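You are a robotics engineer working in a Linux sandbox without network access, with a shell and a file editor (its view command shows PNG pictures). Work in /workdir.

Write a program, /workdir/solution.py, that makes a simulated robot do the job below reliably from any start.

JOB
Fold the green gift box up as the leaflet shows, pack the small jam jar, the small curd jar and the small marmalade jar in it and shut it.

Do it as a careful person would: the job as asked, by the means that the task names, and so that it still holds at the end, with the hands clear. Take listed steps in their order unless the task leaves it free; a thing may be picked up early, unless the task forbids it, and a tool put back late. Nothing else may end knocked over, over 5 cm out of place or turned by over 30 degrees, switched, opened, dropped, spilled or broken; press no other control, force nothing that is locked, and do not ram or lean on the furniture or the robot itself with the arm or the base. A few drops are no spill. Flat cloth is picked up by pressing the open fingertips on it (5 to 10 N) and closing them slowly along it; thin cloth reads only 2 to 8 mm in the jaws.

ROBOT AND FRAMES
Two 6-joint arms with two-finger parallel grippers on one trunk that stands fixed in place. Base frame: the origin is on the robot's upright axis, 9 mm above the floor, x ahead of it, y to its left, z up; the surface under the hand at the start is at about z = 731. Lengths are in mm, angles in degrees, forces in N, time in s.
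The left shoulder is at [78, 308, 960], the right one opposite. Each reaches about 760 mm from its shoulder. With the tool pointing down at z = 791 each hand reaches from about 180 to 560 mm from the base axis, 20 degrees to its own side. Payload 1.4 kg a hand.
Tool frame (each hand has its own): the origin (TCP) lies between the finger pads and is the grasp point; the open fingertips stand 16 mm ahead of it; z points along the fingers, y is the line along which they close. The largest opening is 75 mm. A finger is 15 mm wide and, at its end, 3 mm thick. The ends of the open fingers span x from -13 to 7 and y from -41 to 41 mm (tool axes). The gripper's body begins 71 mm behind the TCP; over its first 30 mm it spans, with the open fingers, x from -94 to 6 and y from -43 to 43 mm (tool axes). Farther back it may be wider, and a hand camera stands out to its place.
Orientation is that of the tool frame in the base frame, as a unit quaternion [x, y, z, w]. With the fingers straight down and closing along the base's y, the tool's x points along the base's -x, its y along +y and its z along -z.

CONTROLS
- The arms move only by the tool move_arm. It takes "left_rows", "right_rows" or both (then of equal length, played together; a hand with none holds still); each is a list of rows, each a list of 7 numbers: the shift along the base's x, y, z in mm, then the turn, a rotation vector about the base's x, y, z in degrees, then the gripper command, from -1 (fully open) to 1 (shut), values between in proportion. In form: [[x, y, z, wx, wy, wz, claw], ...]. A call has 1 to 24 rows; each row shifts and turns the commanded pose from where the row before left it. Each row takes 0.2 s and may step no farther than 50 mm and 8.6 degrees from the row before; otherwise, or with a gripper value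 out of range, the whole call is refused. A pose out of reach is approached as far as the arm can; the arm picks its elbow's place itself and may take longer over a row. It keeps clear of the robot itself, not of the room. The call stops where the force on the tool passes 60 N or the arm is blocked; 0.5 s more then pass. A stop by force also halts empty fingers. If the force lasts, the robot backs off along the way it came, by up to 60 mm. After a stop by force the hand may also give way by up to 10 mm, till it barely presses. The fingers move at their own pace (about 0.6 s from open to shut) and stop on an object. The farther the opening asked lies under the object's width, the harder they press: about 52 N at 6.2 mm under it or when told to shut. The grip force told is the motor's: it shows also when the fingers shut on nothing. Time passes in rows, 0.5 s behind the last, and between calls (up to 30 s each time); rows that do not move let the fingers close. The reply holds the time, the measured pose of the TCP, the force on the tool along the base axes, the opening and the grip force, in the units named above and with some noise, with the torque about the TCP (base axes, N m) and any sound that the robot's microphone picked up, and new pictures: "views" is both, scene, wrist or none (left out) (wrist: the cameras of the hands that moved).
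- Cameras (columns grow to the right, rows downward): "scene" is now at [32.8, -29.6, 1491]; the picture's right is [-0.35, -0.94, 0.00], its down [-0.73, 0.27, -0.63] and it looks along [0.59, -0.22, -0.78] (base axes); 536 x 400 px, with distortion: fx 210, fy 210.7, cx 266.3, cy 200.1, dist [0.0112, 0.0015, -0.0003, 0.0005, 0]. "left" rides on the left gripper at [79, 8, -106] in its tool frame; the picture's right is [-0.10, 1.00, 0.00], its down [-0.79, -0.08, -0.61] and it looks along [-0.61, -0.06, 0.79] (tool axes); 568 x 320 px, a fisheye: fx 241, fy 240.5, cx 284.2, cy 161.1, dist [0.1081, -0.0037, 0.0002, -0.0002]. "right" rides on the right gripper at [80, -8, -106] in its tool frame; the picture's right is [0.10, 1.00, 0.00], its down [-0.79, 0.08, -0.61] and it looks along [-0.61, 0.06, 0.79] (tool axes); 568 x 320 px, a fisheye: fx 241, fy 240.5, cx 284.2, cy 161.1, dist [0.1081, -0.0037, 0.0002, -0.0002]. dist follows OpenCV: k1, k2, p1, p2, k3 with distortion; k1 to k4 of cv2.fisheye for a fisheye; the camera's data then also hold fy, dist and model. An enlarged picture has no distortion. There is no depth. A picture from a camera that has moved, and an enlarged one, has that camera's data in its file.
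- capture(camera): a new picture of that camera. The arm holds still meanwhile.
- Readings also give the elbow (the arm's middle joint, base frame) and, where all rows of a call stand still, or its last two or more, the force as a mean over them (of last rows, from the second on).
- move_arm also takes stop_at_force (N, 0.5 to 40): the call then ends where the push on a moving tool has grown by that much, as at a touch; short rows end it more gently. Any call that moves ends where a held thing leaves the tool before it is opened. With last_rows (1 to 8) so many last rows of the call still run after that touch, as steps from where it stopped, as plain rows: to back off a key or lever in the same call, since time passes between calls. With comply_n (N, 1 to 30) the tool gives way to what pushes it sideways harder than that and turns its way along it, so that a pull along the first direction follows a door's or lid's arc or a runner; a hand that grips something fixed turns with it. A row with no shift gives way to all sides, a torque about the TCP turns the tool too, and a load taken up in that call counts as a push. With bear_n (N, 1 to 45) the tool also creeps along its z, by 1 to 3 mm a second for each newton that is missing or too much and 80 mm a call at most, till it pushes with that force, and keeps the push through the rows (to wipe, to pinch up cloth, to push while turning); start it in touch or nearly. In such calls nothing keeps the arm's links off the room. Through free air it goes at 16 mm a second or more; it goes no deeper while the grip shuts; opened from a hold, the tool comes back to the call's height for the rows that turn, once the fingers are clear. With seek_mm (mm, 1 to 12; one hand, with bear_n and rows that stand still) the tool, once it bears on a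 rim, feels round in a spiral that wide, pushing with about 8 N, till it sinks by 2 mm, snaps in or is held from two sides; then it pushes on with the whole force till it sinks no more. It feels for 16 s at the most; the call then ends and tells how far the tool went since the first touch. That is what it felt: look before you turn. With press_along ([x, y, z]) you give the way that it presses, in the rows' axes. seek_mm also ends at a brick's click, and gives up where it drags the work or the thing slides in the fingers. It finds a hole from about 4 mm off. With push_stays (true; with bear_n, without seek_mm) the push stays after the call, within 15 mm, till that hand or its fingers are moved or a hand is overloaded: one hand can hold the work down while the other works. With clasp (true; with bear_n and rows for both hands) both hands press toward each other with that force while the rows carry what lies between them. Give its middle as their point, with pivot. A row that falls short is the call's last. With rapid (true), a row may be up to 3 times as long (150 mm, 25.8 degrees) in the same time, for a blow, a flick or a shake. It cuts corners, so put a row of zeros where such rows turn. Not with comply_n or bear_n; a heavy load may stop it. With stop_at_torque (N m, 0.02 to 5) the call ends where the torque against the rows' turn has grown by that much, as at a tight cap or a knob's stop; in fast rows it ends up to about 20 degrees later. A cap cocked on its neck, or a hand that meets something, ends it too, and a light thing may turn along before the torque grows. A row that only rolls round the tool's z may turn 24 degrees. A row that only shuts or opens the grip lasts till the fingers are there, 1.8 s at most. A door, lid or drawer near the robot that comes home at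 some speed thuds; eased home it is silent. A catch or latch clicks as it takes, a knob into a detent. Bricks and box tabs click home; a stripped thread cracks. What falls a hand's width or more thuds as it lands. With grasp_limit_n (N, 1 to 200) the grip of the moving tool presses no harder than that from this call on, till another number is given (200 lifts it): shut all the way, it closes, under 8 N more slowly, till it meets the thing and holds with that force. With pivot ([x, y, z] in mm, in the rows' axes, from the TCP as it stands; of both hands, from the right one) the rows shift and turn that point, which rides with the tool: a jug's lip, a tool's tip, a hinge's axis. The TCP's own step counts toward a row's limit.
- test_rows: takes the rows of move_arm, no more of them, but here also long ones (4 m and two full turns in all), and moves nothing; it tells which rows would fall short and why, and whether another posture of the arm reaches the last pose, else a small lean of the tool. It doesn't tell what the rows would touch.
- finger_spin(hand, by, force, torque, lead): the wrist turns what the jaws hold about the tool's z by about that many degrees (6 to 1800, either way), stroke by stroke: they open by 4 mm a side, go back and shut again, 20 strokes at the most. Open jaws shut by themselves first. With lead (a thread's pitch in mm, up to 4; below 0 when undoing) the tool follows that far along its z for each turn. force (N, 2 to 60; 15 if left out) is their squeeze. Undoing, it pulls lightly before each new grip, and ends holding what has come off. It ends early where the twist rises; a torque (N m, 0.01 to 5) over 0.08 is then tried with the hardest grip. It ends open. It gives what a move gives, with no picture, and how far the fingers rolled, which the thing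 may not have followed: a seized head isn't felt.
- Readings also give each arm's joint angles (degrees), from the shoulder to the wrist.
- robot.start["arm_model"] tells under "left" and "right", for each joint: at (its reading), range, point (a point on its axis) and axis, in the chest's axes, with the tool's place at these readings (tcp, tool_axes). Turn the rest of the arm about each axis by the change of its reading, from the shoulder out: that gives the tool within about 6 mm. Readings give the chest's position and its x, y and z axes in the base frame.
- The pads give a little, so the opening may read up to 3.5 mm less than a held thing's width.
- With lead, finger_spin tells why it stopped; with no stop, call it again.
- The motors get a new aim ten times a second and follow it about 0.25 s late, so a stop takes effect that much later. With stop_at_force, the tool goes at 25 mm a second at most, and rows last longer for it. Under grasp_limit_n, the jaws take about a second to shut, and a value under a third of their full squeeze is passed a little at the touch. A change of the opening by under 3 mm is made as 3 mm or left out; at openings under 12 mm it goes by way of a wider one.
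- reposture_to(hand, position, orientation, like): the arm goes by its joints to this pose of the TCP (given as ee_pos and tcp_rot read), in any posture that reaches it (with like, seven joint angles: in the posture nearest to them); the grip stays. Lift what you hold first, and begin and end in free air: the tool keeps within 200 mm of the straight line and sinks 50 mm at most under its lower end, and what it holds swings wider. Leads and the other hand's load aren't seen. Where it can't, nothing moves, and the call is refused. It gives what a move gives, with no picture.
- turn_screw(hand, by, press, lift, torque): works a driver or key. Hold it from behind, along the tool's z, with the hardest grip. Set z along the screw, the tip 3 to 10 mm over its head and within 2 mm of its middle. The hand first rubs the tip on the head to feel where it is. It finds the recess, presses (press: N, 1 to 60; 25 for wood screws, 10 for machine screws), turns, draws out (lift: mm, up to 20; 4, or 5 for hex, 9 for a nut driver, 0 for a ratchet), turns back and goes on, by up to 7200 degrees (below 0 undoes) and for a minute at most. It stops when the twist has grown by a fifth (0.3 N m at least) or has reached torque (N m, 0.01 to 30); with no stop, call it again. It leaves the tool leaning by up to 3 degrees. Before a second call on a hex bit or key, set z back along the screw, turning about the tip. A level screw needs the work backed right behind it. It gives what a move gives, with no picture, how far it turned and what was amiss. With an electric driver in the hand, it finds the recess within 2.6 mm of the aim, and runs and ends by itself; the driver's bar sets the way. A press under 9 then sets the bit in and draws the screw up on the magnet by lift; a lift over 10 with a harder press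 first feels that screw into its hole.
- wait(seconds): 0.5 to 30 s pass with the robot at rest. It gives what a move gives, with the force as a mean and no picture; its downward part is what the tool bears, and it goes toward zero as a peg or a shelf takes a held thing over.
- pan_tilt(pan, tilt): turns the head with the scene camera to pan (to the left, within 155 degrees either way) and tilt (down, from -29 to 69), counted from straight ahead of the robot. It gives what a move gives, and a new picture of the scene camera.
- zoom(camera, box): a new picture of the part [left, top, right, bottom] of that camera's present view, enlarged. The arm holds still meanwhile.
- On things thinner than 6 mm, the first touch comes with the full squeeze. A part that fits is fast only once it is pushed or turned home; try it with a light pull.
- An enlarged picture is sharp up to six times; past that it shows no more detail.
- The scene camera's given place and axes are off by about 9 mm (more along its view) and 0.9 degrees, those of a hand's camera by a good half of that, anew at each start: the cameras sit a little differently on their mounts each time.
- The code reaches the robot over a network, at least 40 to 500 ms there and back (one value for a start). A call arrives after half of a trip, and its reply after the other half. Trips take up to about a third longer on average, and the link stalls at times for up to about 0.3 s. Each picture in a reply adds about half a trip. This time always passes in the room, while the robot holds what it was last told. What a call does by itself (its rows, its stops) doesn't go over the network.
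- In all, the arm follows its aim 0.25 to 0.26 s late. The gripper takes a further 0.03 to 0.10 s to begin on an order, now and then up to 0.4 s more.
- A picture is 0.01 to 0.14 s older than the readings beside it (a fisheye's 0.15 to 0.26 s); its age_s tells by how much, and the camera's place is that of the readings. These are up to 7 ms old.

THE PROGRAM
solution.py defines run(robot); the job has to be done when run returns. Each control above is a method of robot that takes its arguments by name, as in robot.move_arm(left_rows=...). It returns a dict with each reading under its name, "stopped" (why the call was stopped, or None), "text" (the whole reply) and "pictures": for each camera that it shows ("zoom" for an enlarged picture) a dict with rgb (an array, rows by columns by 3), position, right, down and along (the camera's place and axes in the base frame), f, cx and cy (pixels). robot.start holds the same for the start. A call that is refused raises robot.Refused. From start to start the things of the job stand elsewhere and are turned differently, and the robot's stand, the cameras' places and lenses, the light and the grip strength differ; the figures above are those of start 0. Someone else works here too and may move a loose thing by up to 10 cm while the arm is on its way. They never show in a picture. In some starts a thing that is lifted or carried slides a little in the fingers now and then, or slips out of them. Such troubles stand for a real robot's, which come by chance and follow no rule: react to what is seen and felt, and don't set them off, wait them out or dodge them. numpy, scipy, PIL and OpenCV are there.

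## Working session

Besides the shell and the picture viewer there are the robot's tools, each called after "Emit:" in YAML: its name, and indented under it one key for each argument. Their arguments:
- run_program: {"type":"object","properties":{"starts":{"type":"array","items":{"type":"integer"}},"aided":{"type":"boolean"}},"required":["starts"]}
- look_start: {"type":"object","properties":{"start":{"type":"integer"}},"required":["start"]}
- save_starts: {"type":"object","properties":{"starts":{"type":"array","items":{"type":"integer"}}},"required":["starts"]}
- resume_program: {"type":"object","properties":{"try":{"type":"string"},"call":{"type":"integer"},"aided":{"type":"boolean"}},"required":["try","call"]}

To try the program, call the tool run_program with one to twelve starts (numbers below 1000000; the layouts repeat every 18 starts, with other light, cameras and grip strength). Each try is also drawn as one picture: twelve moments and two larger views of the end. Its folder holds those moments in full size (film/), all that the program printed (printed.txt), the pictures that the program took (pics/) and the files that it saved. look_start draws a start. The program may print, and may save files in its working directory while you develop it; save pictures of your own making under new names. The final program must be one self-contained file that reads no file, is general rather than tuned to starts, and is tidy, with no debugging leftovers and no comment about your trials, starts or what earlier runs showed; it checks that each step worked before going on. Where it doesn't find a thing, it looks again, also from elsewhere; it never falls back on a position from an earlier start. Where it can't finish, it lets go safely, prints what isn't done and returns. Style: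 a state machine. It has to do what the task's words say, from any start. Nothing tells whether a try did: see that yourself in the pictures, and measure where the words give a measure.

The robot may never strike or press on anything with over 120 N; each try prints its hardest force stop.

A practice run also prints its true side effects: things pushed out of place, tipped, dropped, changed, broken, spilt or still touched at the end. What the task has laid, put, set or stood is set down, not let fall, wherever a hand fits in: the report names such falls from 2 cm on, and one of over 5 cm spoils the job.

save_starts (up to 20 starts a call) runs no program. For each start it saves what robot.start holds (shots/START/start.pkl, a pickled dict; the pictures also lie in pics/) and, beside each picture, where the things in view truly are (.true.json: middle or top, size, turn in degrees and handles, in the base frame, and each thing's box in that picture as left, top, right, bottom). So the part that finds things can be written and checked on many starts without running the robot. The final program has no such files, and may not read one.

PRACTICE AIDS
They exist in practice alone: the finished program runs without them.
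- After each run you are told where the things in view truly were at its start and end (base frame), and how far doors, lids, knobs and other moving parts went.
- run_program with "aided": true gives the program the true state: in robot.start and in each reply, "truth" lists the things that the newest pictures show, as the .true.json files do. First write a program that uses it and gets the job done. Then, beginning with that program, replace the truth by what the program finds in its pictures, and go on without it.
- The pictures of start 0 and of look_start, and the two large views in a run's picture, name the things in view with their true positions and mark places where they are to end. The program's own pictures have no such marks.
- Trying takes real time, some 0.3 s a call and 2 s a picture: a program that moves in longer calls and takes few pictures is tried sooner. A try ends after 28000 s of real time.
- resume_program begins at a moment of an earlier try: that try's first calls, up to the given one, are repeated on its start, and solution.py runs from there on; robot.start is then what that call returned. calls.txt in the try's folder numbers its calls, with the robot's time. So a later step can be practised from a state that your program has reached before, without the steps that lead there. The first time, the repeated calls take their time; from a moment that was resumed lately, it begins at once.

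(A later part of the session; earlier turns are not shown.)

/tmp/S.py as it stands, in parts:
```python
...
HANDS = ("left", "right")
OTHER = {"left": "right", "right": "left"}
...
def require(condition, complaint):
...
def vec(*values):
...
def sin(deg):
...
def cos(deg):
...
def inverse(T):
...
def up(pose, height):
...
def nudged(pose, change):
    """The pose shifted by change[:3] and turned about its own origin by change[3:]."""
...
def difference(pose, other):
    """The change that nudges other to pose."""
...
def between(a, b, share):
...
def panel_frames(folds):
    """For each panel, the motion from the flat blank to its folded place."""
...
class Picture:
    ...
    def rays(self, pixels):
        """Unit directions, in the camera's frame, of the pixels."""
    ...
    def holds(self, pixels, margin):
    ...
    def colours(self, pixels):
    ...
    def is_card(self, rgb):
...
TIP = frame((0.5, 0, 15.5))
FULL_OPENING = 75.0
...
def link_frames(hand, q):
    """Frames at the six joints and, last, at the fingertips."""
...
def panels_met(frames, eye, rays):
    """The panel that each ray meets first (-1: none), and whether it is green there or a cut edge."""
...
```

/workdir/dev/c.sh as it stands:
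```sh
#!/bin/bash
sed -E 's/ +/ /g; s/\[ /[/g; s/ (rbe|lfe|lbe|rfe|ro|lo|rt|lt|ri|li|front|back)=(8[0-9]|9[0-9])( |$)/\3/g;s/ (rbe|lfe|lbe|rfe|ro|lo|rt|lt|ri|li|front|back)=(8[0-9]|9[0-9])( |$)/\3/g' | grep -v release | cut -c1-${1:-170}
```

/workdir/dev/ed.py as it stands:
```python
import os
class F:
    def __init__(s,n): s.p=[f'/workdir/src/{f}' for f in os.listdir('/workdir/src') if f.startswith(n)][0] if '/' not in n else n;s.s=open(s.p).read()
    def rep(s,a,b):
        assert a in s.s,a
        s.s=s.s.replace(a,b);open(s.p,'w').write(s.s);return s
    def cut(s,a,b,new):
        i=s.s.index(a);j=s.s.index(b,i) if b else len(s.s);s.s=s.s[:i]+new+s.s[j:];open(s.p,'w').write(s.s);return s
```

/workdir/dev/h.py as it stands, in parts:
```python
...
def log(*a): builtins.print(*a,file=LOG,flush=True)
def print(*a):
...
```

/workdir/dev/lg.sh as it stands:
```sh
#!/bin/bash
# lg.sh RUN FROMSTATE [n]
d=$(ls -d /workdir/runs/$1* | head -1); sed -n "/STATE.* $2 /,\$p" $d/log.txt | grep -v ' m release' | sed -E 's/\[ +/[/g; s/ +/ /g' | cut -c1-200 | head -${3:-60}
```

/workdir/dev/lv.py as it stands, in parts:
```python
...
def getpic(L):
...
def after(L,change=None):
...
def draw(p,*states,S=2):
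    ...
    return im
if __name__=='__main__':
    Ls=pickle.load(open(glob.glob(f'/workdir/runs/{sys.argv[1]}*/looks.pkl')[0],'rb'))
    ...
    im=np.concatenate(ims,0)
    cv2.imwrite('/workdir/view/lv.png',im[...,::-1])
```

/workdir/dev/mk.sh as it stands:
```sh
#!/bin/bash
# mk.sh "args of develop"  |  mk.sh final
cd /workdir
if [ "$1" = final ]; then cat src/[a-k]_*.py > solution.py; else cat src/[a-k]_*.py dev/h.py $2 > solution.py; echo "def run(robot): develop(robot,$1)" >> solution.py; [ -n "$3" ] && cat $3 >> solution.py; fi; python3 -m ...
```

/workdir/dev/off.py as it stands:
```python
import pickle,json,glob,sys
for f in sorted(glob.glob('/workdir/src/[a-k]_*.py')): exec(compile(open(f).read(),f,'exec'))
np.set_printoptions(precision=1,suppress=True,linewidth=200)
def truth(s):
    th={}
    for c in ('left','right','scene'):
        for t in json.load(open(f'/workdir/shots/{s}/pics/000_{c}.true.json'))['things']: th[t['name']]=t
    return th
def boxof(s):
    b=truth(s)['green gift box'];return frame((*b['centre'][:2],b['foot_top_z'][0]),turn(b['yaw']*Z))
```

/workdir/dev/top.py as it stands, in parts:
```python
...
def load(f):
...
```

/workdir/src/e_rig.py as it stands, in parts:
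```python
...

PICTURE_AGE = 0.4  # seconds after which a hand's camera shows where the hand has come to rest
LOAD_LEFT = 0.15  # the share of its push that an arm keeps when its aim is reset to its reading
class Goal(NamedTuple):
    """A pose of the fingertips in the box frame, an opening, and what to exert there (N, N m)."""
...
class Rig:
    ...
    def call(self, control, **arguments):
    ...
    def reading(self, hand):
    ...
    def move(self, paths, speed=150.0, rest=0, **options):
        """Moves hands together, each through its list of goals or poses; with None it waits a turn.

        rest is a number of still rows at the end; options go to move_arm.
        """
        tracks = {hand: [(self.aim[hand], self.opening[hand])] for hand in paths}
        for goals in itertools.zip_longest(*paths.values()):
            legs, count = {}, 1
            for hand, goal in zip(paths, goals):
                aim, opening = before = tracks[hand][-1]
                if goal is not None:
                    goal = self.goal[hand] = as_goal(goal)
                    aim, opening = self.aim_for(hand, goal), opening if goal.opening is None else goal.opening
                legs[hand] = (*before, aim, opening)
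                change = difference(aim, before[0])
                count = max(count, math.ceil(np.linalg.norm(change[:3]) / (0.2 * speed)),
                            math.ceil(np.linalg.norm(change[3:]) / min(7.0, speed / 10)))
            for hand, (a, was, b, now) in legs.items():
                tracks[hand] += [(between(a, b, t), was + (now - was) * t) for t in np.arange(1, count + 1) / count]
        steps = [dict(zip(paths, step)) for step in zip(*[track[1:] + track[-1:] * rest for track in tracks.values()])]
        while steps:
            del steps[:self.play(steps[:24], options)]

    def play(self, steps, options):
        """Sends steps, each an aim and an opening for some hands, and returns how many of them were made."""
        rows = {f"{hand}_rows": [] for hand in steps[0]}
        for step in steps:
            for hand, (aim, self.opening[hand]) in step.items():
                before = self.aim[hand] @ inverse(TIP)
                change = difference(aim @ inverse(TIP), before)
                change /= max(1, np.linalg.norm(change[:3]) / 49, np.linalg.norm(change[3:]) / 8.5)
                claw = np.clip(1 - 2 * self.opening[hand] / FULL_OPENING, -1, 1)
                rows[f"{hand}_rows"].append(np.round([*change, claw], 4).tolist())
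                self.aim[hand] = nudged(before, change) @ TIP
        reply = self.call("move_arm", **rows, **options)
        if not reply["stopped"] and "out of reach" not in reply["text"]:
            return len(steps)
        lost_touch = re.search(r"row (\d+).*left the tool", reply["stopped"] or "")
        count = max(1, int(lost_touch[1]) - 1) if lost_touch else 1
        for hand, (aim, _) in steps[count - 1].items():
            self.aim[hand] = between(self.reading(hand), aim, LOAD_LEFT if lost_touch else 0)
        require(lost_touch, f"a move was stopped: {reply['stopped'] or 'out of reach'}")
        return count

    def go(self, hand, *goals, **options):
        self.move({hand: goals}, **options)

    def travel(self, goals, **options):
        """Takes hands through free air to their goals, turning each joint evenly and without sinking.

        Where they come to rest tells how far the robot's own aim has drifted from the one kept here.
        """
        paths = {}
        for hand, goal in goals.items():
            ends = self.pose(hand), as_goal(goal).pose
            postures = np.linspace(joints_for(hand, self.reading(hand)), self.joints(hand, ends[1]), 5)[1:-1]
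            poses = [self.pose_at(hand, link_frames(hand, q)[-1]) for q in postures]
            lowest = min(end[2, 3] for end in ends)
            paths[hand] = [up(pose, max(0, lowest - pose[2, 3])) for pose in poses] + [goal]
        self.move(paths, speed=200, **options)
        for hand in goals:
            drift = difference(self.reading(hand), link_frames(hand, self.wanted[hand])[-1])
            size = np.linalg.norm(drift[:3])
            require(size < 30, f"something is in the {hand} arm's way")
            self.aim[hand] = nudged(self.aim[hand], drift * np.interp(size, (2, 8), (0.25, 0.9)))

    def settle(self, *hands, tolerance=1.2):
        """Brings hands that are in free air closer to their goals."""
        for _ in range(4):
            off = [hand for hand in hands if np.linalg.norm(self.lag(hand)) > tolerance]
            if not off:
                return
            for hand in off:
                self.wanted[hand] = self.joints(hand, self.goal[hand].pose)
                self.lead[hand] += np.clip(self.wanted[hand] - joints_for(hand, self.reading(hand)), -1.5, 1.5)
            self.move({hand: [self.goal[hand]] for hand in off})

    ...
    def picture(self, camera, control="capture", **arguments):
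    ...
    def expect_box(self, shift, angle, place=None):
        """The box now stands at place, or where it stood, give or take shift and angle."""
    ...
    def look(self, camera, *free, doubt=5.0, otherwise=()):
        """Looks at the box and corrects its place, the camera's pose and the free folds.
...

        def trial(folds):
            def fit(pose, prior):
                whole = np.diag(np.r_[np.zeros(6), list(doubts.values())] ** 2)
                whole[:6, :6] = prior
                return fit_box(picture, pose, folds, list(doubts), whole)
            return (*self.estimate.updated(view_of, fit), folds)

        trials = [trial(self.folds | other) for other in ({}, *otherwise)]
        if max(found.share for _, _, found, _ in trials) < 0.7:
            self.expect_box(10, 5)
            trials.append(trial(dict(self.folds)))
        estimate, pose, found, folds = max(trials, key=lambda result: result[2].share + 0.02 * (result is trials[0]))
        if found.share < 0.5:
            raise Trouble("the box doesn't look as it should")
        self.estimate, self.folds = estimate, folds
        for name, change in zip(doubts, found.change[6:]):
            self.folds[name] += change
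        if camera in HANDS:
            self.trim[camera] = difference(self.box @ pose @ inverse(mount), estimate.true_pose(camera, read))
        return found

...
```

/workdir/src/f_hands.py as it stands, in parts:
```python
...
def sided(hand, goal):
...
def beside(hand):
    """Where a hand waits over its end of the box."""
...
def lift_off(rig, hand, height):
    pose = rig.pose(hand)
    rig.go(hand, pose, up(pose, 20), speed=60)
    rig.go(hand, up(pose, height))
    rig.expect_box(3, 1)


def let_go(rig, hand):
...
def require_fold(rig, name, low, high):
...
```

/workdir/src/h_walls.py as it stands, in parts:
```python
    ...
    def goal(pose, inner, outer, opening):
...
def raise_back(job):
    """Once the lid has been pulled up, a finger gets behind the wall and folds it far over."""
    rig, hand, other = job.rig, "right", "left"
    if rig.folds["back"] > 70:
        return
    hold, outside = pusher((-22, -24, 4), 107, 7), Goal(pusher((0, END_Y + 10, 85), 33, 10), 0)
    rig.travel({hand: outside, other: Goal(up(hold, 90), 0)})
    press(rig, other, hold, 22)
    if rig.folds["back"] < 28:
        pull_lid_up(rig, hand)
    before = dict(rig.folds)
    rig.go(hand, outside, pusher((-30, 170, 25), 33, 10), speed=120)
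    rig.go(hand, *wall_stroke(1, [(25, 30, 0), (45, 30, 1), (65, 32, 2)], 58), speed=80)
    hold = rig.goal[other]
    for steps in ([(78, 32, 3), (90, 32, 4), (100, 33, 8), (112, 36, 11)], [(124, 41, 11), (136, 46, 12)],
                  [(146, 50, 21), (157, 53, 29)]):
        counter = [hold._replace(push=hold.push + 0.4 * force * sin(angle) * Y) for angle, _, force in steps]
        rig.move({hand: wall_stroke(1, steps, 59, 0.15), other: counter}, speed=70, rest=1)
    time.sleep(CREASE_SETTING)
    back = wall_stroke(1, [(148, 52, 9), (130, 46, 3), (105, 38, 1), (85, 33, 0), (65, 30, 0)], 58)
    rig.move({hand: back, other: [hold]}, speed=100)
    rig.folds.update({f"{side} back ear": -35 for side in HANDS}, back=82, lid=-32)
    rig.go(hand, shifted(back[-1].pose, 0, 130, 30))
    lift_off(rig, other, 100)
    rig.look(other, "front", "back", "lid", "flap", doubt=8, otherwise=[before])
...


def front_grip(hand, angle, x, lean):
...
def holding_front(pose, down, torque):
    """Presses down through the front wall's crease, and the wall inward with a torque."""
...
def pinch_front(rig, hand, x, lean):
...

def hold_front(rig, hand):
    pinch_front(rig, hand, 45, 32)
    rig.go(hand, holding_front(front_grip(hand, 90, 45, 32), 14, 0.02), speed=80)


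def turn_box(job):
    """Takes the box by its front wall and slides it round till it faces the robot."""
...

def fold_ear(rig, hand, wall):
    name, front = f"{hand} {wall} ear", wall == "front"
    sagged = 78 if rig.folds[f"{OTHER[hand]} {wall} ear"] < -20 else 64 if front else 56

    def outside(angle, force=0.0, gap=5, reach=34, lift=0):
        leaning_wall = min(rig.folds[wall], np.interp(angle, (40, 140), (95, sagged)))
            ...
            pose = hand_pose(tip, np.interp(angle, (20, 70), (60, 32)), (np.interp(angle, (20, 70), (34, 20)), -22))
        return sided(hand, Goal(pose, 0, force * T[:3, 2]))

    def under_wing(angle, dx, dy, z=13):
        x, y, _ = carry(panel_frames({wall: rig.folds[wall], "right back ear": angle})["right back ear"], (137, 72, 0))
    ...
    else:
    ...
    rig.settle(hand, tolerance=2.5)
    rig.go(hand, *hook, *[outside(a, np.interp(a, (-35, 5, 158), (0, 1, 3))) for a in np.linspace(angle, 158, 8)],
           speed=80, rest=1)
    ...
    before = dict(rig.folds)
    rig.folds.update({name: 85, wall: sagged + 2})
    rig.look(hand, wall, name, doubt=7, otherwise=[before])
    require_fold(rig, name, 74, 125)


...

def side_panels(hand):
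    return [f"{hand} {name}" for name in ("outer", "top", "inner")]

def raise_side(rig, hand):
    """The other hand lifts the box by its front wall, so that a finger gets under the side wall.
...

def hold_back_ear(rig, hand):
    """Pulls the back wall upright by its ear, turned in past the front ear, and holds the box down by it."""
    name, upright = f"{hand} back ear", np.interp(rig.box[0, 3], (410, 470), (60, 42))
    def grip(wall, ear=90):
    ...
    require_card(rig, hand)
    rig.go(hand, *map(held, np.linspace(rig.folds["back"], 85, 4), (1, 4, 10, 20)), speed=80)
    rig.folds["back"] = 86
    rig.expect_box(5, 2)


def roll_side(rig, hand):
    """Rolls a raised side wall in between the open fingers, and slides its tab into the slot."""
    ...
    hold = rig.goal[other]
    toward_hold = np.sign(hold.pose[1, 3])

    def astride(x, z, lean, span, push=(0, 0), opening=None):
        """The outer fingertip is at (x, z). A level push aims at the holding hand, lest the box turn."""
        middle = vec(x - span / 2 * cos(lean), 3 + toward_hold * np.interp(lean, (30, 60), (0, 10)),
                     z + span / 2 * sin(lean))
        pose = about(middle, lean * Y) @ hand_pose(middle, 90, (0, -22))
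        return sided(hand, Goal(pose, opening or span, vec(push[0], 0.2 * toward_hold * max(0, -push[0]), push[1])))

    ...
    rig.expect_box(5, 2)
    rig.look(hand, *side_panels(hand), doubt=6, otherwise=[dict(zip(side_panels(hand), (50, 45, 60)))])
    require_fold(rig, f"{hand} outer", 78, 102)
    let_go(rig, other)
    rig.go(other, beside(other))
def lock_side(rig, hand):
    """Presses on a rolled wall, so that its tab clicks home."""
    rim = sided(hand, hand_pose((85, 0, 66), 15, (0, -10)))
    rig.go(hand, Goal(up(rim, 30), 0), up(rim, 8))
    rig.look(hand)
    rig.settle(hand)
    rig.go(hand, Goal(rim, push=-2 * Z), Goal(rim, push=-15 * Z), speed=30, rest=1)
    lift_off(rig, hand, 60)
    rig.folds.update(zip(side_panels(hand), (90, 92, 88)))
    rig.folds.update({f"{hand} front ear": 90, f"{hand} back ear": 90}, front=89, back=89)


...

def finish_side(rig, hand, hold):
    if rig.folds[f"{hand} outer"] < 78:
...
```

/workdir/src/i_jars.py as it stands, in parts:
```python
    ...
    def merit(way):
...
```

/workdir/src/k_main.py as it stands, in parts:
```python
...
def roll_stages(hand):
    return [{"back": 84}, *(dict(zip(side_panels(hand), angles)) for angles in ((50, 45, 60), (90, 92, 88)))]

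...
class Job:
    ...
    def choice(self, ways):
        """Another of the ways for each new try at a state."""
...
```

```bash
cd /workdir && python3 - <<'E'
import sys; sys.path.insert(0,'dev')
from ed import F
F('d_see').rep('''class Fit(NamedTuple):''','''def stray_green(picture, camera, folds):
    """The share of the picture's green that the box doesn't cover."""
    pixels = np.mgrid[:picture.width:5, :picture.height:5].reshape(2, -1).T
    pixels = pixels[picture.holds(pixels, 4) & picture.is_card(picture.colours(pixels))]
    if len(pixels) < 20:
        return 0.0
    return np.mean(panels_met(panel_frames(folds), camera[:3, 3], picture.rays(pixels) @ camera[:3, :3].T)[0] < 0)


class Fit(NamedTuple):''')
E
cat > /tmp/st.py <<'E'
src=open('/workdir/dev/lv.py').read();exec(src[:src.index("if __name__")])
import re,collections
for d in sys.argv[1:]:
    Ls=pickle.load(open(f'/workdir/runs/{d}/looks.pkl','rb'));log=open(f'/workdir/runs/{d}/log.txt').read()
    print('\n==',d);last=None
    for _,g in itertools.groupby(enumerate(Ls),key=lambda il:id(il[1]['pic'])):
        g=list(g);m=re.search(rf'(look|LOST) (\w+) .?.?#{g[0][0]} ',log);p=getpic(g[0][1])
        if m and m[2]!=last: print('|',m[2][:9],end=' ');last=m[2]
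        print(','.join(f"{100*stray_green(p,*after(L)):.0f}" for i,L in g),end=' ')
E
python3 /tmp/st.py 140_start76 140_start78 139_start75 140_start88 140_start89
```

```text
== 140_start76
| search_bo 2 | survey 11 2 | slide_bla 2 8 5 1 2 2 2 1 | prise_up 3 3 2 3 2 3 1 3 1 2 1 2 1 2 | search_bo 0,0,0,0 | slide_bla 1 4 3 0 | prise_up 3 4 3 3 2 3 2 3 2 3 1 2 1 2 | search_bo 0,0,0,0 | slide_bla 1 3 3 6 | prise_up 3 3 2 3 2 3 2 3 0 0 0 0 | press 1 | raise_fro 7 9,10 | press 2 | pull_lid_ 6 | raise_bac 2,4 | pinch_fro 2 | turn_box 3 | press 0 | fold_ear 10 6,6 0 4,4 | press 3 | fold_ear 0 5,5,2 4 3,3 | pinch_fro 0 | raise_sid 2,13 | pinch_fro 1 | raise_sid 33,0 | search_bo 6,6,6,6,6 | pinch_fro 1 | raise_sid 32,0 | search_bo 6,6,6,6,6 | pinch_fro 1 | raise_sid 31,0 | search_bo 6,6,6,6,6 | pinch_fro 1 | raise_sid 31,0 
== 140_start78
| search_bo 4 | survey 9 5 | slide_bla 4 9 5 0 2 11 3 4 | prise_up 3 3 3 3 3 4 3 3 3 3 3 3 3 3 0 0 0 0 0 0 0 0 0 0 | press 2 | raise_fro 8 9,10 | press 4 | pull_lid_ 5 | raise_bac 2,5 | pinch_fro 1 | turn_box 2 | press 1 | fold_ear 6 5,5 1 3,3 | press 4 | fold_ear 0 3,3 5 5,5 | pinch_fro 2 | raise_sid 7,16 | pinch_fro 0 | raise_sid 0,10 | hold_back 4 | roll_side 1 0 13,0 | search_bo 4,5,5,9,4 | hold_back 4 | roll_side 2 0 13,1 | search_bo 4,4,4,9,4 | hold_back 3 | roll_side 1 0 0,0 | lock_side 5 | pinch_fro 2 | roll_side 6 3,3 6,6 | lock_side 3 | pack_jar 0 | arrange_j 10 | pack_jar 9,9 | arrange_j 10 | pack_jar 1 | arrange_j 10 | fold_wing 6 41 9 35 | press 8 | fold_flap 12 13 | press 13,13 | clamp_win 39 | unclamp_w 8 | pinch_fro 5 | clamp_win 31,32 | search_bo 14,14,18,18,18,55 | pinch_fro 5 | clamp_win 31,25 | search_bo 18,18,18,18,18,53 | pinch_fro 5 | clamp_win 29,28 | search_bo 18,18,18,18,18,54 | pinch_fro 3 | turn_box 6,6 | pinch_fro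 3 | clamp_win 29,26 
== 139_start75
| search_bo 0 | survey 12 6 | slide_bla 3 7 4 1 5 2 5 1 5 1 6 2 1 3 1 3 | prise_up 0 1 0 1 0 1 0 1 0 1 0 1 | press 0 | raise_fro 8 8,9 | press 1 | pull_lid_ 4 | raise_bac 2,5 | pinch_fro 2 | turn_box 2 | press 0 | fold_ear 10 7,7 3 5,5 | press 0 | fold_ear 0 3,4 4 4,4 | pinch_fro 1 | raise_sid 1,11 | pinch_fro 0 | raise_sid 1,12 | hold_back 1 | roll_side 4 0 0,0 | lock_side 0 | pinch_fro 0 | roll_side 5 0 0,0 | lock_side 0 | pack_jar 0 | arrange_j 0 | pack_jar 2 | arrange_j 0 | pack_jar 0 | arrange_j 0 | fold_wing 16 32 5 24 | press 1 | fold_flap 12 6 | press 0 | clamp_win 18 | search_bo 13,14,9,17,22,23,13 32,33,33,34,31,32 | pinch_fro 7,7 | search_bo 10 | pinch_fro 3,4 | clamp_win 1 38 | lead_wing 15 | unclamp_w 10 | press 7,7 | lower_lid 16 | press 6 | tuck_flap 3 | glance 6 | look_at_l 6,6,6,6,6,6 5,5,5,5,5,5 | search_bo 1,0,0,0,1,0 | look_at_l 6,6,6,6,6,6 6,6,6,6,6,6 | search_bo 1,1,1,1,1 
== 140_start88
| search_bo 0 | survey 7 1 | slide_bla 0 5 6 2 1 0 2 1 | prise_up 3 3 3 3 3 3 2 2 2 2 2 2 | press 1 | raise_fro 8 11,12 | press 3 | pull_lid_ 8 | raise_bac 2,4 | pinch_fro 2 | turn_box 2 | press 0 | fold_ear 5 5,5 4 6,6 | press 0 | fold_ear 0 3,3 5 5,5 | pinch_fro 0 | raise_sid 1,12 | pinch_fro 0 | raise_sid 0,11 | hold_back 0 | roll_side 3 0,0 0,0 | lock_side 0 | pinch_fro 0 | roll_side 8 0 0,0 | lock_side 0 | pack_jar 0 | arrange_j 10 | pack_jar 4 | arrange_j 10 | pack_jar 4 | arrange_j 11 | fold_wing 22 42 8 26 | press 2 | fold_flap 13 9 | press 0 | clamp_win 44 | unclamp_w 11 | pinch_fro 5,5 | clamp_win 26 43 | lead_wing 29 | unclamp_w 12,12 | press 7,7 | lower_lid 15 | press 6 | tuck_flap 20 | glance 12,12 | look_at_l 10,10,10,10,10,10 9,9,9,9,9,9 | search_bo 0,0,0,0,0,0 
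== 140_start89
| search_bo 0 | survey 6 6 | slide_bla 10 0 2 2 5 0 4 0 | prise_up 4 4 4 4 4 4 0 2 0 2 | press 4 | raise_fro 13 14,15 | press 6 | pull_lid_ 9 | raise_bac 2,5 | pinch_fro 1 | turn_box 3 | press 0 | fold_ear 8 7,7 4 5,5 | press 3 | fold_ear 0 2,2 5 4,4 | pinch_fro 1 | raise_sid 4,14 | pinch_fro 1 | raise_sid 0,10 | hold_back 1 | roll_side 1 0 1,1 | lock_side 0 | pinch_fro 0 | roll_side 10 2 2,2 | lock_side 1 | pack_jar 1 | arrange_j 10 | pack_jar 4 | arrange_j 10 | pack_jar 3 | arrange_j 11 | fold_wing 14 40 4 30 | press 1 | fold_flap 13 10 | press 0 | clamp_win 46 | unclamp_w 13 | pinch_fro 2 | clamp_win 22 38 | lead_wing 19 | unclamp_w 14 | press 10 | lower_lid 22 | press 9 | tuck_flap 6 | glance 8 | look_at_l 11,11,11,11,11,11 10,9,9,10,10,10 | search_bo 0,0,0,0,0 
```

```bash
cd /workdir && grep -E 'look fold_ear' runs/140_start88/log.txt | dev/c.sh; python3 - <<'E'
src=open('/workdir/dev/lv.py').read();exec(src[:src.index("if __name__")])
import re
ims=[]
for d,ix in (('140_start76',[86]),('140_start88',None)):
    Ls=pickle.load(open(f'/workdir/runs/{d}/looks.pkl','rb'))
    ix=ix or [int(x) for x in re.findall(r'look fold_ear . #(\d+)',open(f'/workdir/runs/{d}/log.txt').read())][1::2]
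    ims+=[draw(getpic(Ls[i]),after(Ls[i]),S=1) for i in ix]
Ls=pickle.load(open(f'/workdir/runs/140_start78/looks.pkl','rb'));ims.append(draw(getpic(Ls[90]),after(Ls[90]),S=1))
cv2.imwrite('/workdir/view/lv.png',np.vstack([np.hstack(ims[i:i+2]) for i in (0,2,4)])[...,::-1])
E
```

```text
 235 look fold_ear r #34 199/241 err[-3.2 6.6] -0.3 front=84/84 rfe=-29/-29
 242 look fold_ear r #35 269/298 err[-4. 5.9] -0.5 front=77/77 rfe=89/90
 244 look fold_ear r #37 228/252 err[-4.1 6. ] -0.4 back=81/82 rbe=-38/-38
 249 look fold_ear r #38 289/318 err[-4.1 5.9] -0.4 back=78/79 rbe=89/89
 259 look fold_ear l #41 184/197 err[-4.5 5. ] -0.4 front=78/77 lfe=-30/-29
 267 look fold_ear l #42 284/304 err[-3.5 5.4] -0.0 front=66/66 lfe=89/89
 269 look fold_ear l #44 180/200 err[-3.5 5.6] -0.2 back=79/79 lbe=-35/-36
 273 look fold_ear l #45 274/299 err[-3.6 5.6] -0.2 back=62/63 lbe=80/80
```

View /workdir/view/lv.png

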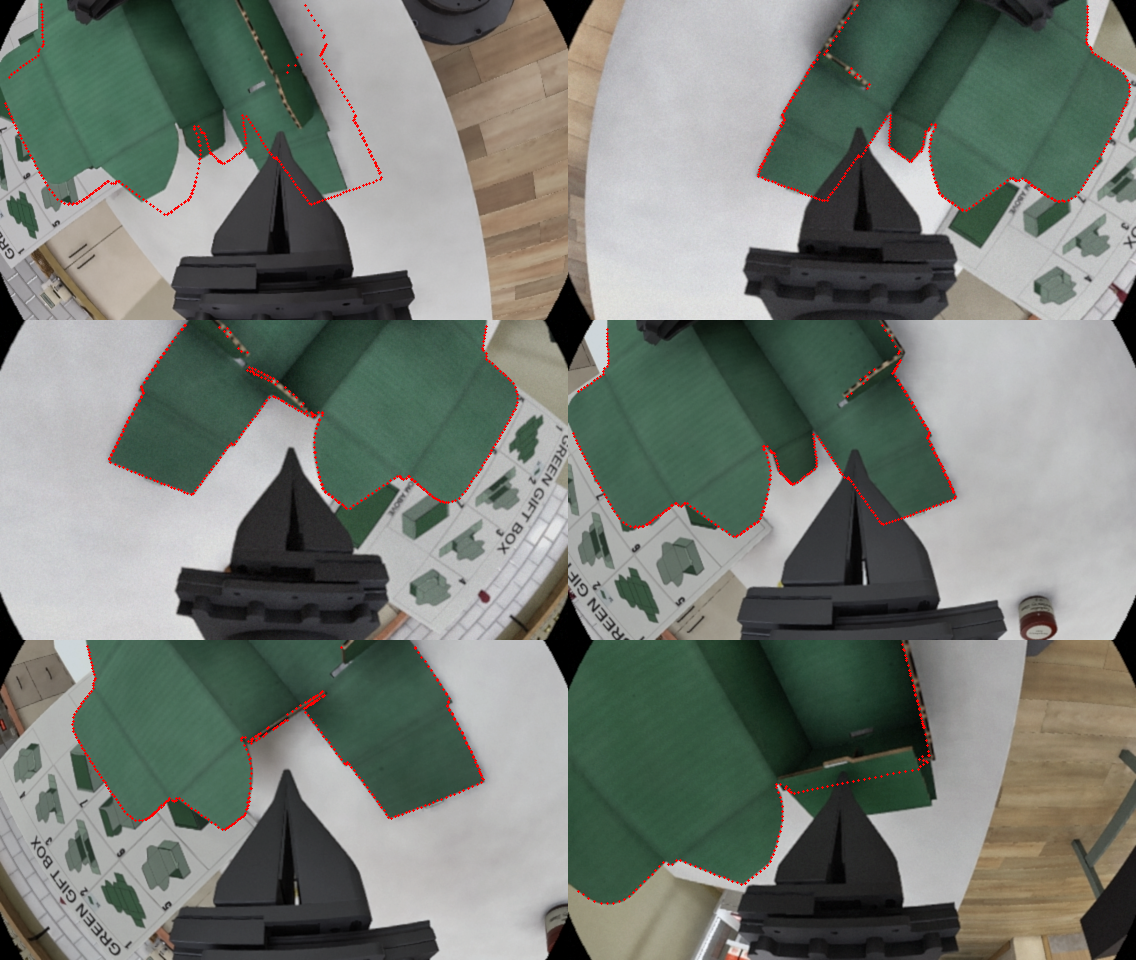

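```bash
cd /workdir && python3 - <<'E'
import sys; sys.path.insert(0,'dev')
from ed import F
f=F('e_')
f.rep('''            del steps[:self.play(steps[:24], options)]
''','''            steps = self.play(steps, options)
''')
f.cut('    def play(self, steps, options):','    def go(self','''    def play(self, steps, options):
        """Sends the first of the steps, each an aim and an opening for some hands, and returns those still to be made.

        A stop resets the aims of both arms, so that a hand which was pressing has to take up its push again.
        """
        rows = {f"{hand}_rows": [] for hand in steps[0]}
        for step in steps[:MOST_ROWS]:
            for hand, (aim, self.opening[hand]) in step.items():
                before = self.aim[hand] @ inverse(TIP)
                change = difference(aim @ inverse(TIP), before)
                change /= max(1, np.linalg.norm(change[:3]) / 49, np.linalg.norm(change[3:]) / 8.5)
                claw = np.clip(1 - 2 * self.opening[hand] / FULL_OPENING, -1, 1)
                rows[f"{hand}_rows"].append(np.round([*change, claw], 4).tolist())
                self.aim[hand] = nudged(before, change) @ TIP
        reply = self.call("move_arm", **rows, **options)
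        if not reply["stopped"] and "out of reach" not in reply["text"]:
            return steps[MOST_ROWS:]
        lost_touch = re.search(r"row (\\d+).*left the tool", reply["stopped"] or "")
        count = max(1, int(lost_touch[1]) - 1) if lost_touch else 1
        idle = {hand: (self.aim[hand], self.opening[hand]) for hand in HANDS if hand not in steps[0]}
        for hand, (aim, _) in (idle | steps[count - 1]).items():
            self.aim[hand] = between(self.reading(hand), aim, LOAD_LEFT if lost_touch else 0)
        require(lost_touch, f"a move was stopped: {reply['stopped'] or 'out of reach'}")
        if any(self.goal[hand] and self.goal[hand].push.any() for hand in idle):
            return [idle | step for step in 3 * [steps[count - 1]] + steps[count:]]
        return steps[count:]

''')
f.rep('PICTURE_AGE = 0.4','MOST_ROWS = 24\nPICTURE_AGE = 0.4')
f.rep('''turning each joint evenly and without sinking.

        Where they come to rest tells how far the robot's own aim has drifted from the one kept here.
        """''','''turning each joint evenly and without sinking."""''')
f.cut('''            drift = difference(self.reading(hand), link''','    def settle(','''            self.arrive(hand)

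    def arrive(self, hand):
        """Where a hand comes to rest in free air tells how far the robot's aim has drifted from the one kept here."""
        drift = difference(self.reading(hand), link_frames(hand, self.wanted[hand])[-1])
        size = np.linalg.norm(drift[:3])
        self.aim[hand] = nudged(self.aim[hand], drift * np.interp(size, (2, 8), (0.25, 0.9)))
        require(size < 30, f"something is in the {hand} arm's way")

''')
f.cut('''        trials = [trial(self.folds | other)''','''        if found.share < 0.5:''','''        def merit(result):
            _, pose, found, folds = result
            fitted = folds | {name: folds[name] + change for name, change in zip(doubts, found.change[6:])}
            return found.share - stray_green(picture, pose, fitted) + 0.02 * (folds == self.folds)

        shapes = [self.folds | other for other in ({}, *otherwise)]
        trials = list(map(trial, shapes))
        if max(found.share for _, _, found, _ in trials) < 0.7:
            self.expect_box(10, 5)
            trials += map(trial, shapes)
        estimate, pose, found, folds = max(trials, key=merit)
''')
F('f_').rep('''    rig.go(hand, up(pose, height))
''','''    rig.go(hand, up(pose, height))
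    rig.arrive(hand)
''')
f=F('h_')
f.rep('''def hold_front(rig, hand):
    pinch_front(rig, hand, 45, 32)
    rig.go(hand, holding_front(front_grip(hand, 90, 45, 32), 14, 0.02), speed=80)

''','''def hold_front(rig, hand):
    pinch_front(rig, hand, 45, 32)
    rig.folds["front"] = np.clip(rig.folds["front"], 86, 90)
    rig.go(hand, holding_front(front_grip(hand, rig.folds["front"], 45, 32), 14, 0.02), speed=80)

''')
f.rep('def fold_ear(rig, hand, wall):','def fold_ear(rig, hand, wall, force):')
f.rep('def outside(angle, force=0.0, gap=5','def outside(angle, push=0.0, gap=5')
f.rep('return sided(hand, Goal(pose, 0, force * T[:3, 2]))\n\n    def under_wing','return sided(hand, Goal(pose, 0, push * T[:3, 2]))\n\n    def under_wing')
f.rep('(-35, 5, 158), (0, 1, 3))','(-35, 5, 158), (0, force, 3))')
f.rep('''    before = dict(rig.folds)
    rig.folds.update({name: 85, wall: sagged + 2})
    rig.look(hand, wall, name, doubt=7, otherwise=[before])''','''    rig.folds.update({name: 85, wall: sagged + 2})
    rig.look(hand, wall, name, doubt=7, otherwise=[{name: angle, wall: 82} for angle in (-25, 10, 45)])''')
f.rep('fold_ear(rig, hand, wall)\n','fold_ear(rig, hand, wall, job.choice((1.2, 2, 2.8)))\n')
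f.rep('def hold_back_ear(rig, hand):\n    """Pulls the back wall upright by its ear, turned in past the front ear, and holds the box down by it."""',
      'def right_back(rig, hand):\n    """Pulls the sagging back wall upright by its ear, which is turned in past the front ear."""')
f.rep('''np.linspace(rig.folds["back"], 85, 4), (1, 4, 10, 20)), speed=80)
    rig.folds["back"] = 86
    rig.expect_box(5, 2)
''','''np.linspace(rig.folds["back"], 94, 4), (1, 4, 10, 16)), speed=80, rest=2)
    rig.go(hand, Goal(grip(86), push=-2 * Z), speed=80)
    rig.folds["back"] = 85
    let_go(rig, hand)
    rig.expect_box(5, 2)
    rig.look(hand, "back", "front", name)
    require_fold(rig, "back", 79, 95)
''')
f.rep('''    toward_hold = np.sign(hold.pose[1, 3])
''','')
f.rep('''        middle = vec(x - span / 2 * cos(lean), 3 + toward_hold * np.interp(lean, (30, 60), (0, 10)),
                     z + span / 2 * sin(lean))''','''        middle = vec(x - span / 2 * cos(lean), np.interp(lean, (30, 60), (3, -7)), z + span / 2 * sin(lean))''')
f.rep('0.2 * toward_hold * max(0, -push[0])','0.2 * min(0, push[0])')
f.rep('''    rig.look(hand, *side_panels(hand), doubt=6, otherwise=[dict(zip(side_panels(hand), (50, 45, 60)))])
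    require_fold(rig, f"{hand} outer", 78, 102)
''','''    require_rolled(rig, hand)
''')
f.rep('''def raise_side(rig, hand):''','''def require_rolled(rig, hand):
    rig.look(hand, *side_panels(hand), otherwise=[dict(zip(side_panels(hand), SPRUNG_OPEN))])
    require_fold(rig, f"{hand} outer", 78, 102)


def raise_side(rig, hand):''')
f.rep('''def side_panels(hand):''','''SPRUNG_OPEN, LOCKED = (50, 38, 70), (90, 92, 88)  # folds of the outer wall, the wall top and the inner wall


def side_panels(hand):''')
f.rep('''up(rim, 8))
    rig.look(hand)
''','''up(rim, 8))
    require_rolled(rig, hand)
''')
f.rep('''    rig.folds.update(zip(side_panels(hand), (90, 92, 88)))
    rig.folds.update({f"{hand} front ear": 90, f"{hand} back ear": 90}, front=89, back=89)
''','''    rig.folds.update(zip(side_panels(hand), LOCKED))
    rig.folds.update({f"{hand} front ear": 90, f"{hand} back ear": 90}, front=89, back=89)
    require_rolled(rig, hand)
''')
f.cut('def finish_side(rig, hand, hold):',None,'''def finish_side(rig, hand):
    other = OTHER[hand]
    if rig.folds[f"{hand} outer"] < 78:
        rig.travel({other: up(beside(other), 15)})
        if rig.folds["back"] < 82:
            right_back(rig, other)
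        hold_front(rig, other)
        roll_side(rig, hand)
    lock_side(rig, hand)


def roll_left_side(job):
    finish_side(job.rig, "left")


def roll_right_side(job):
    finish_side(job.rig, "right")
''')
s=open('src/h_walls.py').read().replace('right_back(','pull_back_upright(');open('src/h_walls.py','w').write(s)
F('k_').rep('((50, 45, 60), (90, 92, 88))','(SPRUNG_OPEN, LOCKED)')
E
dev/mk.sh "resume=('140_start78',387),until='PACK',most=1"
```

```text
(no output)
```

Emit:
resume_program:
  try: "140_start78"
  call: 387
  aided: true

```text
start 78: the program ran to its end; ended at 910 s after 68 calls; force stops 0; side effects: none; picture: runs/142_start78/film.png
truly, at the start (base frame, mm): green gift box middle [460.0, -132.0, 741.0], turned -88.0 degrees; small jam jar middle [658.0, 65.0, 760.0], turned -49.0 degrees; green gift box inside top [464.0, -132.0, 743.0], turned -88.0 degrees; small curd jar middle [429.0, 149.0, 760.0], turned -6.0 degrees; small marmalade jar middle [346.0, -348.0, 760.0], turned -61.0 degrees; green gift box front wall middle [377.0, -136.0, 741.0], turned to 0.0 degrees (shut 90.0, open 0.0); green gift box right front ear middle [382.0, -248.0, 741.0], turned to -0.0 degrees (shut 90.0, open 0.0); green gift box right outer wall middle [464.0, -257.0, 741.0], turned to -0.0 degrees (shut 90.0, open 0.0); green gift box right wall top middle [466.0, -292.0, 741.0], turned to -0.0 degrees (shut 90.0, open 0.0); green gift box left front ear middle [374.0, -23.0, 741.0], turned to -0.0 degrees (shut 90.0, open 0.0); green gift box right inner wall middle [467.0, -326.0, 741.0], turned to -0.0 degrees (shut 90.0, open 0.0); green gift box right back ear middle [545.0, -242.0, 741.0], turned to 0.0 degrees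 (shut 90.0, open 0.0); green gift box back wall middle [543.0, -129.0, 741.0], turned to -0.0 degrees (shut 90.0, open 0.0); green gift box left outer wall middle [455.0, -8.0, 741.0], turned to -0.0 degrees (shut 90.0, open 0.0); green gift box left wall top middle [453.0, 27.0, 741.0], turned to -0.0 degrees (shut 90.0, open 0.0); green gift box left back ear middle [537.0, -17.0, 741.0], turned to 0.0 degrees (shut 90.0, open 0.0)
truly, at the end (base frame, mm): green gift box middle [417.0, 8.0, 741.0], turned -91.0 degrees; small jam jar middle [681.0, 234.0, 760.0], turned -35.0 degrees; green gift box inside top [421.0, 8.0, 743.0], turned -91.0 degrees; small marmalade jar middle [342.0, -418.0, 760.0], turned -75.0 degrees; green gift box right wall top middle [415.0, -82.0, 804.0], turned to 93.6 degrees (shut 90.0, open 0.0); green gift box right lid wing middle [497.0, -99.0, 843.0], turned to 0.0 degrees (shut 90.0, open 0.0); green gift box right inner wall middle [415.0, -79.0, 773.0], turned to 85.7 degrees (shut 90.0, open 0.0); green gift box right outer wall middle [414.0, -86.0, 773.0], turned to 89.6 degrees (shut 90.0, open 0.0); green gift box right front ear middle [385.0, -82.0, 772.0], turned to 89.4 degrees (shut 90.0, open 0.0); green gift box right back ear middle [444.0, -83.0, 772.0], turned to 89.4 degrees (shut 90.0, open 0.0); green gift box lid middle [500.0, 6.0, 843.0], turned to -37.4 degrees (shut 90.0, open 0.0); green gift box left wall top middle [419.0, 98.0, 804.0], turned to 91.4 degrees (shut 90.0, open 0.0); green gift box front wall middle [365.0, 9.0, 772.0], turned to 89.3 degrees (shut 90.0, open 0.0); green gift box left lid wing middle [502.0, 111.0, 843.0], turned to -1.1 degrees (shut 90.0, open 0.0); green gift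 box back wall middle [468.0, 7.0, 773.0], turned to 89.2 degrees (shut 90.0, open 0.0); green gift box left outer wall middle [419.0, 101.0, 773.0], turned to 89.6 degrees (shut 90.0, open 0.0)
truly, parts that move: green gift box front wall turns from 90 (shut) to 0 (open) degrees: 0 at the start, 0 to 92.3 on the way, 89.3 at the end; green gift box right front ear turns from 90 (shut) to 0 (open) degrees: -0 at the start, -0 to 90.9 on the way, 89.4 at the end; green gift box right outer wall turns from 90 (shut) to 0 (open) degrees: -0 at the start, -0 to 90.4 on the way, 89.6 at the end; green gift box right wall top turns from 90 (shut) to 0 (open) degrees: -0 at the start, -0 to 98.8 on the way, 93.6 at the end; green gift box left front ear turns from 90 (shut) to 0 (open) degrees: -0 at the start, -0 to 90.9 on the way, 89.4 at the end; green gift box right inner wall turns from 90 (shut) to 0 (open) degrees: -0 at the start, -0 to 111.7 on the way, 85.7 at the end; green gift box right back ear turns from 90 (shut) to 0 (open) degrees: 0 at the start, 0 to 91.1 on the way, 89.4 at the end; green gift box back wall turns from 90 (shut) to 0 (open) degrees: -0 at the start, -0 to 92.7 on the way, 89.2 at the end
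```

```bash
cd /workdir && dev/lg.sh 142 LEFT_ROLL 70 | grep -vE 'lift_off|let_go|m lock|m pinch' | cut -c1-170
```

```text
STATE 387 LEFT_ROLL box 426 2 -89 rfe=91 lt=2 front=86 rt=2 rbe=90 ro=37 lo=36 lfe=91 lbe=79
 388 m finish_side R[189 -15 154] lag[1 0 1] F[0 0 1] w30.2
 389 m pull_back_upright R[90 15 103] lag[0 -1 0] F[0 0 0] w30.2
 390 look pull_back_upright r #0 372/412 err[-14.6 2.7] -0.2 front=86/86 back=69/70 rbe=90/90
 391 m pull_back_upright R[90 35 39] lag[0 -1 -1] F[0 0 -1] w30.2
 392 m pull_back_upright R[89 36 40] lag[1 -2 -2] F[0 0 -1] w2.1
 393 m pull_back_upright R[84 15 24] lag[-3 7 3] F[0 -1 -16] w2.1
 394 m pull_back_upright R[89 25 33] lag[1 -1 -1] F[0 0 -3] w2.1
 397 look pull_back_upright r #1 405/444 err[-15. 1.7] -0.1 front=86/86 back=84/85 rbe=92/87
 399 look pinch_front r #2 207/251 err[-14.7 1.8] -0.1 front=87/86
 402 m hold_front R[47 -64 36] lag[-2 10 4] F[1 1 -13] w2.4
 403 m roll_side L[-243 -5 130] lag[1 0 -1] F[1 1 0] w44.6
 404 m roll_side L[-190 -9 35] lag[-1 2 0] F[0 0 0] w41.6
 405 look roll_side l #3 152/194 err[-7.9 1.3] -0.9 front=88/88 back=84/84 lo=37/34 lt=-2/2 li=-2/1
 406 m roll_side L[-78 -13 52] lag[0 11 6] F[1 0 -3] w50.6 R[46 -63 36] lag[-1 9 4] F[0 0 -13] w2.4
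 407 look roll_side l #4 193/252 err[-12.9 0.5] -0.2 lbe=81/90 lo=90/90 lt=65/73 li=13/12
 408 m roll_side L[-81 -8 6] lag[1 11 6] F[0 0 -2] w30.6 R[45 -60 36] lag[0 6 4] F[1 0 -12] w2.4
 409 m roll_side L[-90 -5 8] lag[0 8 6] F[-1 0 3] w8.8 R[47 -60 36] lag[-2 6 4] F[1 0 -12] w2.4
 410 m roll_side L[-93 -9 5] lag[3 12 7] F[-7 0 -8] w9.0 R[49 -60 35] lag[-4 6 4] F[4 0 -13] w2.4
 411 m roll_side L[-99 -8 3] lag[4 11 2] F[-8 2 -9] w18.9 R[50 -60 35] lag[-5 6 5] F[5 0 -12] w2.4
 412 m roll_side L[-90 3 90] lag[0 0 0] F[0 -1 2] w30.4 R[47 -60 35] lag[-2 7 4] F[1 0 -12] w2.4
 413 look require_rolled l #5 219/242 err[-12.7 2.2] 0.6 lbe=81/89 lo=90/90 lt=80/78 li=100/101
 416 m roll_side R[191 -19 140] lag[-1 4 0] F[0 0 0] w30.4
 418 look require_rolled l #7 112/119 err[-12.3 2.5] 0.6 lbe=81/89 lo=90/90 lt=80/78 li=100/101
 ! 423 heard: click
 426 look require_rolled l #9 111/115 err[-12.5 3.2] 0.0 lo=91/90 lt=92/91 li=88/88
STATE 426 RIGHT_ROLL box 420 4 -92 lt=91 li=88 lo=90 lfe=89 lbe=89 rt=2 lid=-37 front=88 back=88
 427 m finish_side L[-190 -16 155] lag[0 1 0] F[0 0 0] w0.0
 429 look pinch_front l #11 209/223 err[-13.5 3.3] 0.1 front=89/88
 432 m hold_front L[-46 -57 37] lag[1 5 2] F[0 0 -13] w2.6
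 433 m roll_side R[243 -7 128] lag[-1 2 1] F[-1 1 -1] w45.1
 434 m roll_side R[189 -8 36] lag[1 1 0] F[0 0 0] w39.7
 435 look roll_side r #12 243/265 err[-11.9 3.6] -0.1 front=89/90 back=88/88 ro=37/36 rt=1/2 ri=1/1
 436 m roll_side R[79 -13 50] lag[-1 10 8] F[-1 0 -2] w50.9 L[-46 -57 37] lag[1 5 3] F[0 0 -13] w2.6
 437 look roll_side r #13 220/241 err[-15.7 3.4] -0.0 ro=90/90 rt=73/77 ri=17/11
 438 m roll_side R[80 -7 12] lag[0 10 0] F[0 2 -5] w30.6 L[-46 -54 37] lag[1 2 2] F[0 0 -12] w2.6
 439 m roll_side R[90 -3 12] lag[0 6 2] F[0 1 0] w9.0 L[-48 -55 37] lag[3 2 2] F[0 0 -13] w2.6
 440 m roll_side R[93 -7 9] lag[-3 10 3] F[7 1 -11] w9.0 L[-51 -54 37] lag[6 2 3] F[-3 0 -13] w2.6
 441 m roll_side R[99 -8 4] lag[-5 11 1] F[8 2 -9] w18.9 L[-51 -54 36] lag[6 2 3] F[-4 0 -13] w2.6
 442 m roll_side R[90 3 90] lag[0 0 0] F[0 0 1] w30.4 L[-49 -55 37] lag[4 3 3] F[0 0 -13] w2.6
 443 look require_rolled r #14 268/284 err[-13.8 1.2] -0.6 ro=90/90 rt=80/79 ri=100/100
 446 m roll_side L[-189 -16 141] lag[-1 1 -1] F[0 0 0] w29.4
 448 look require_rolled r #16 76/99 err[-13.7 1.1] -0.6 ro=89/90 rt=80/79 ri=100/100
 ! 452 heard: click
```

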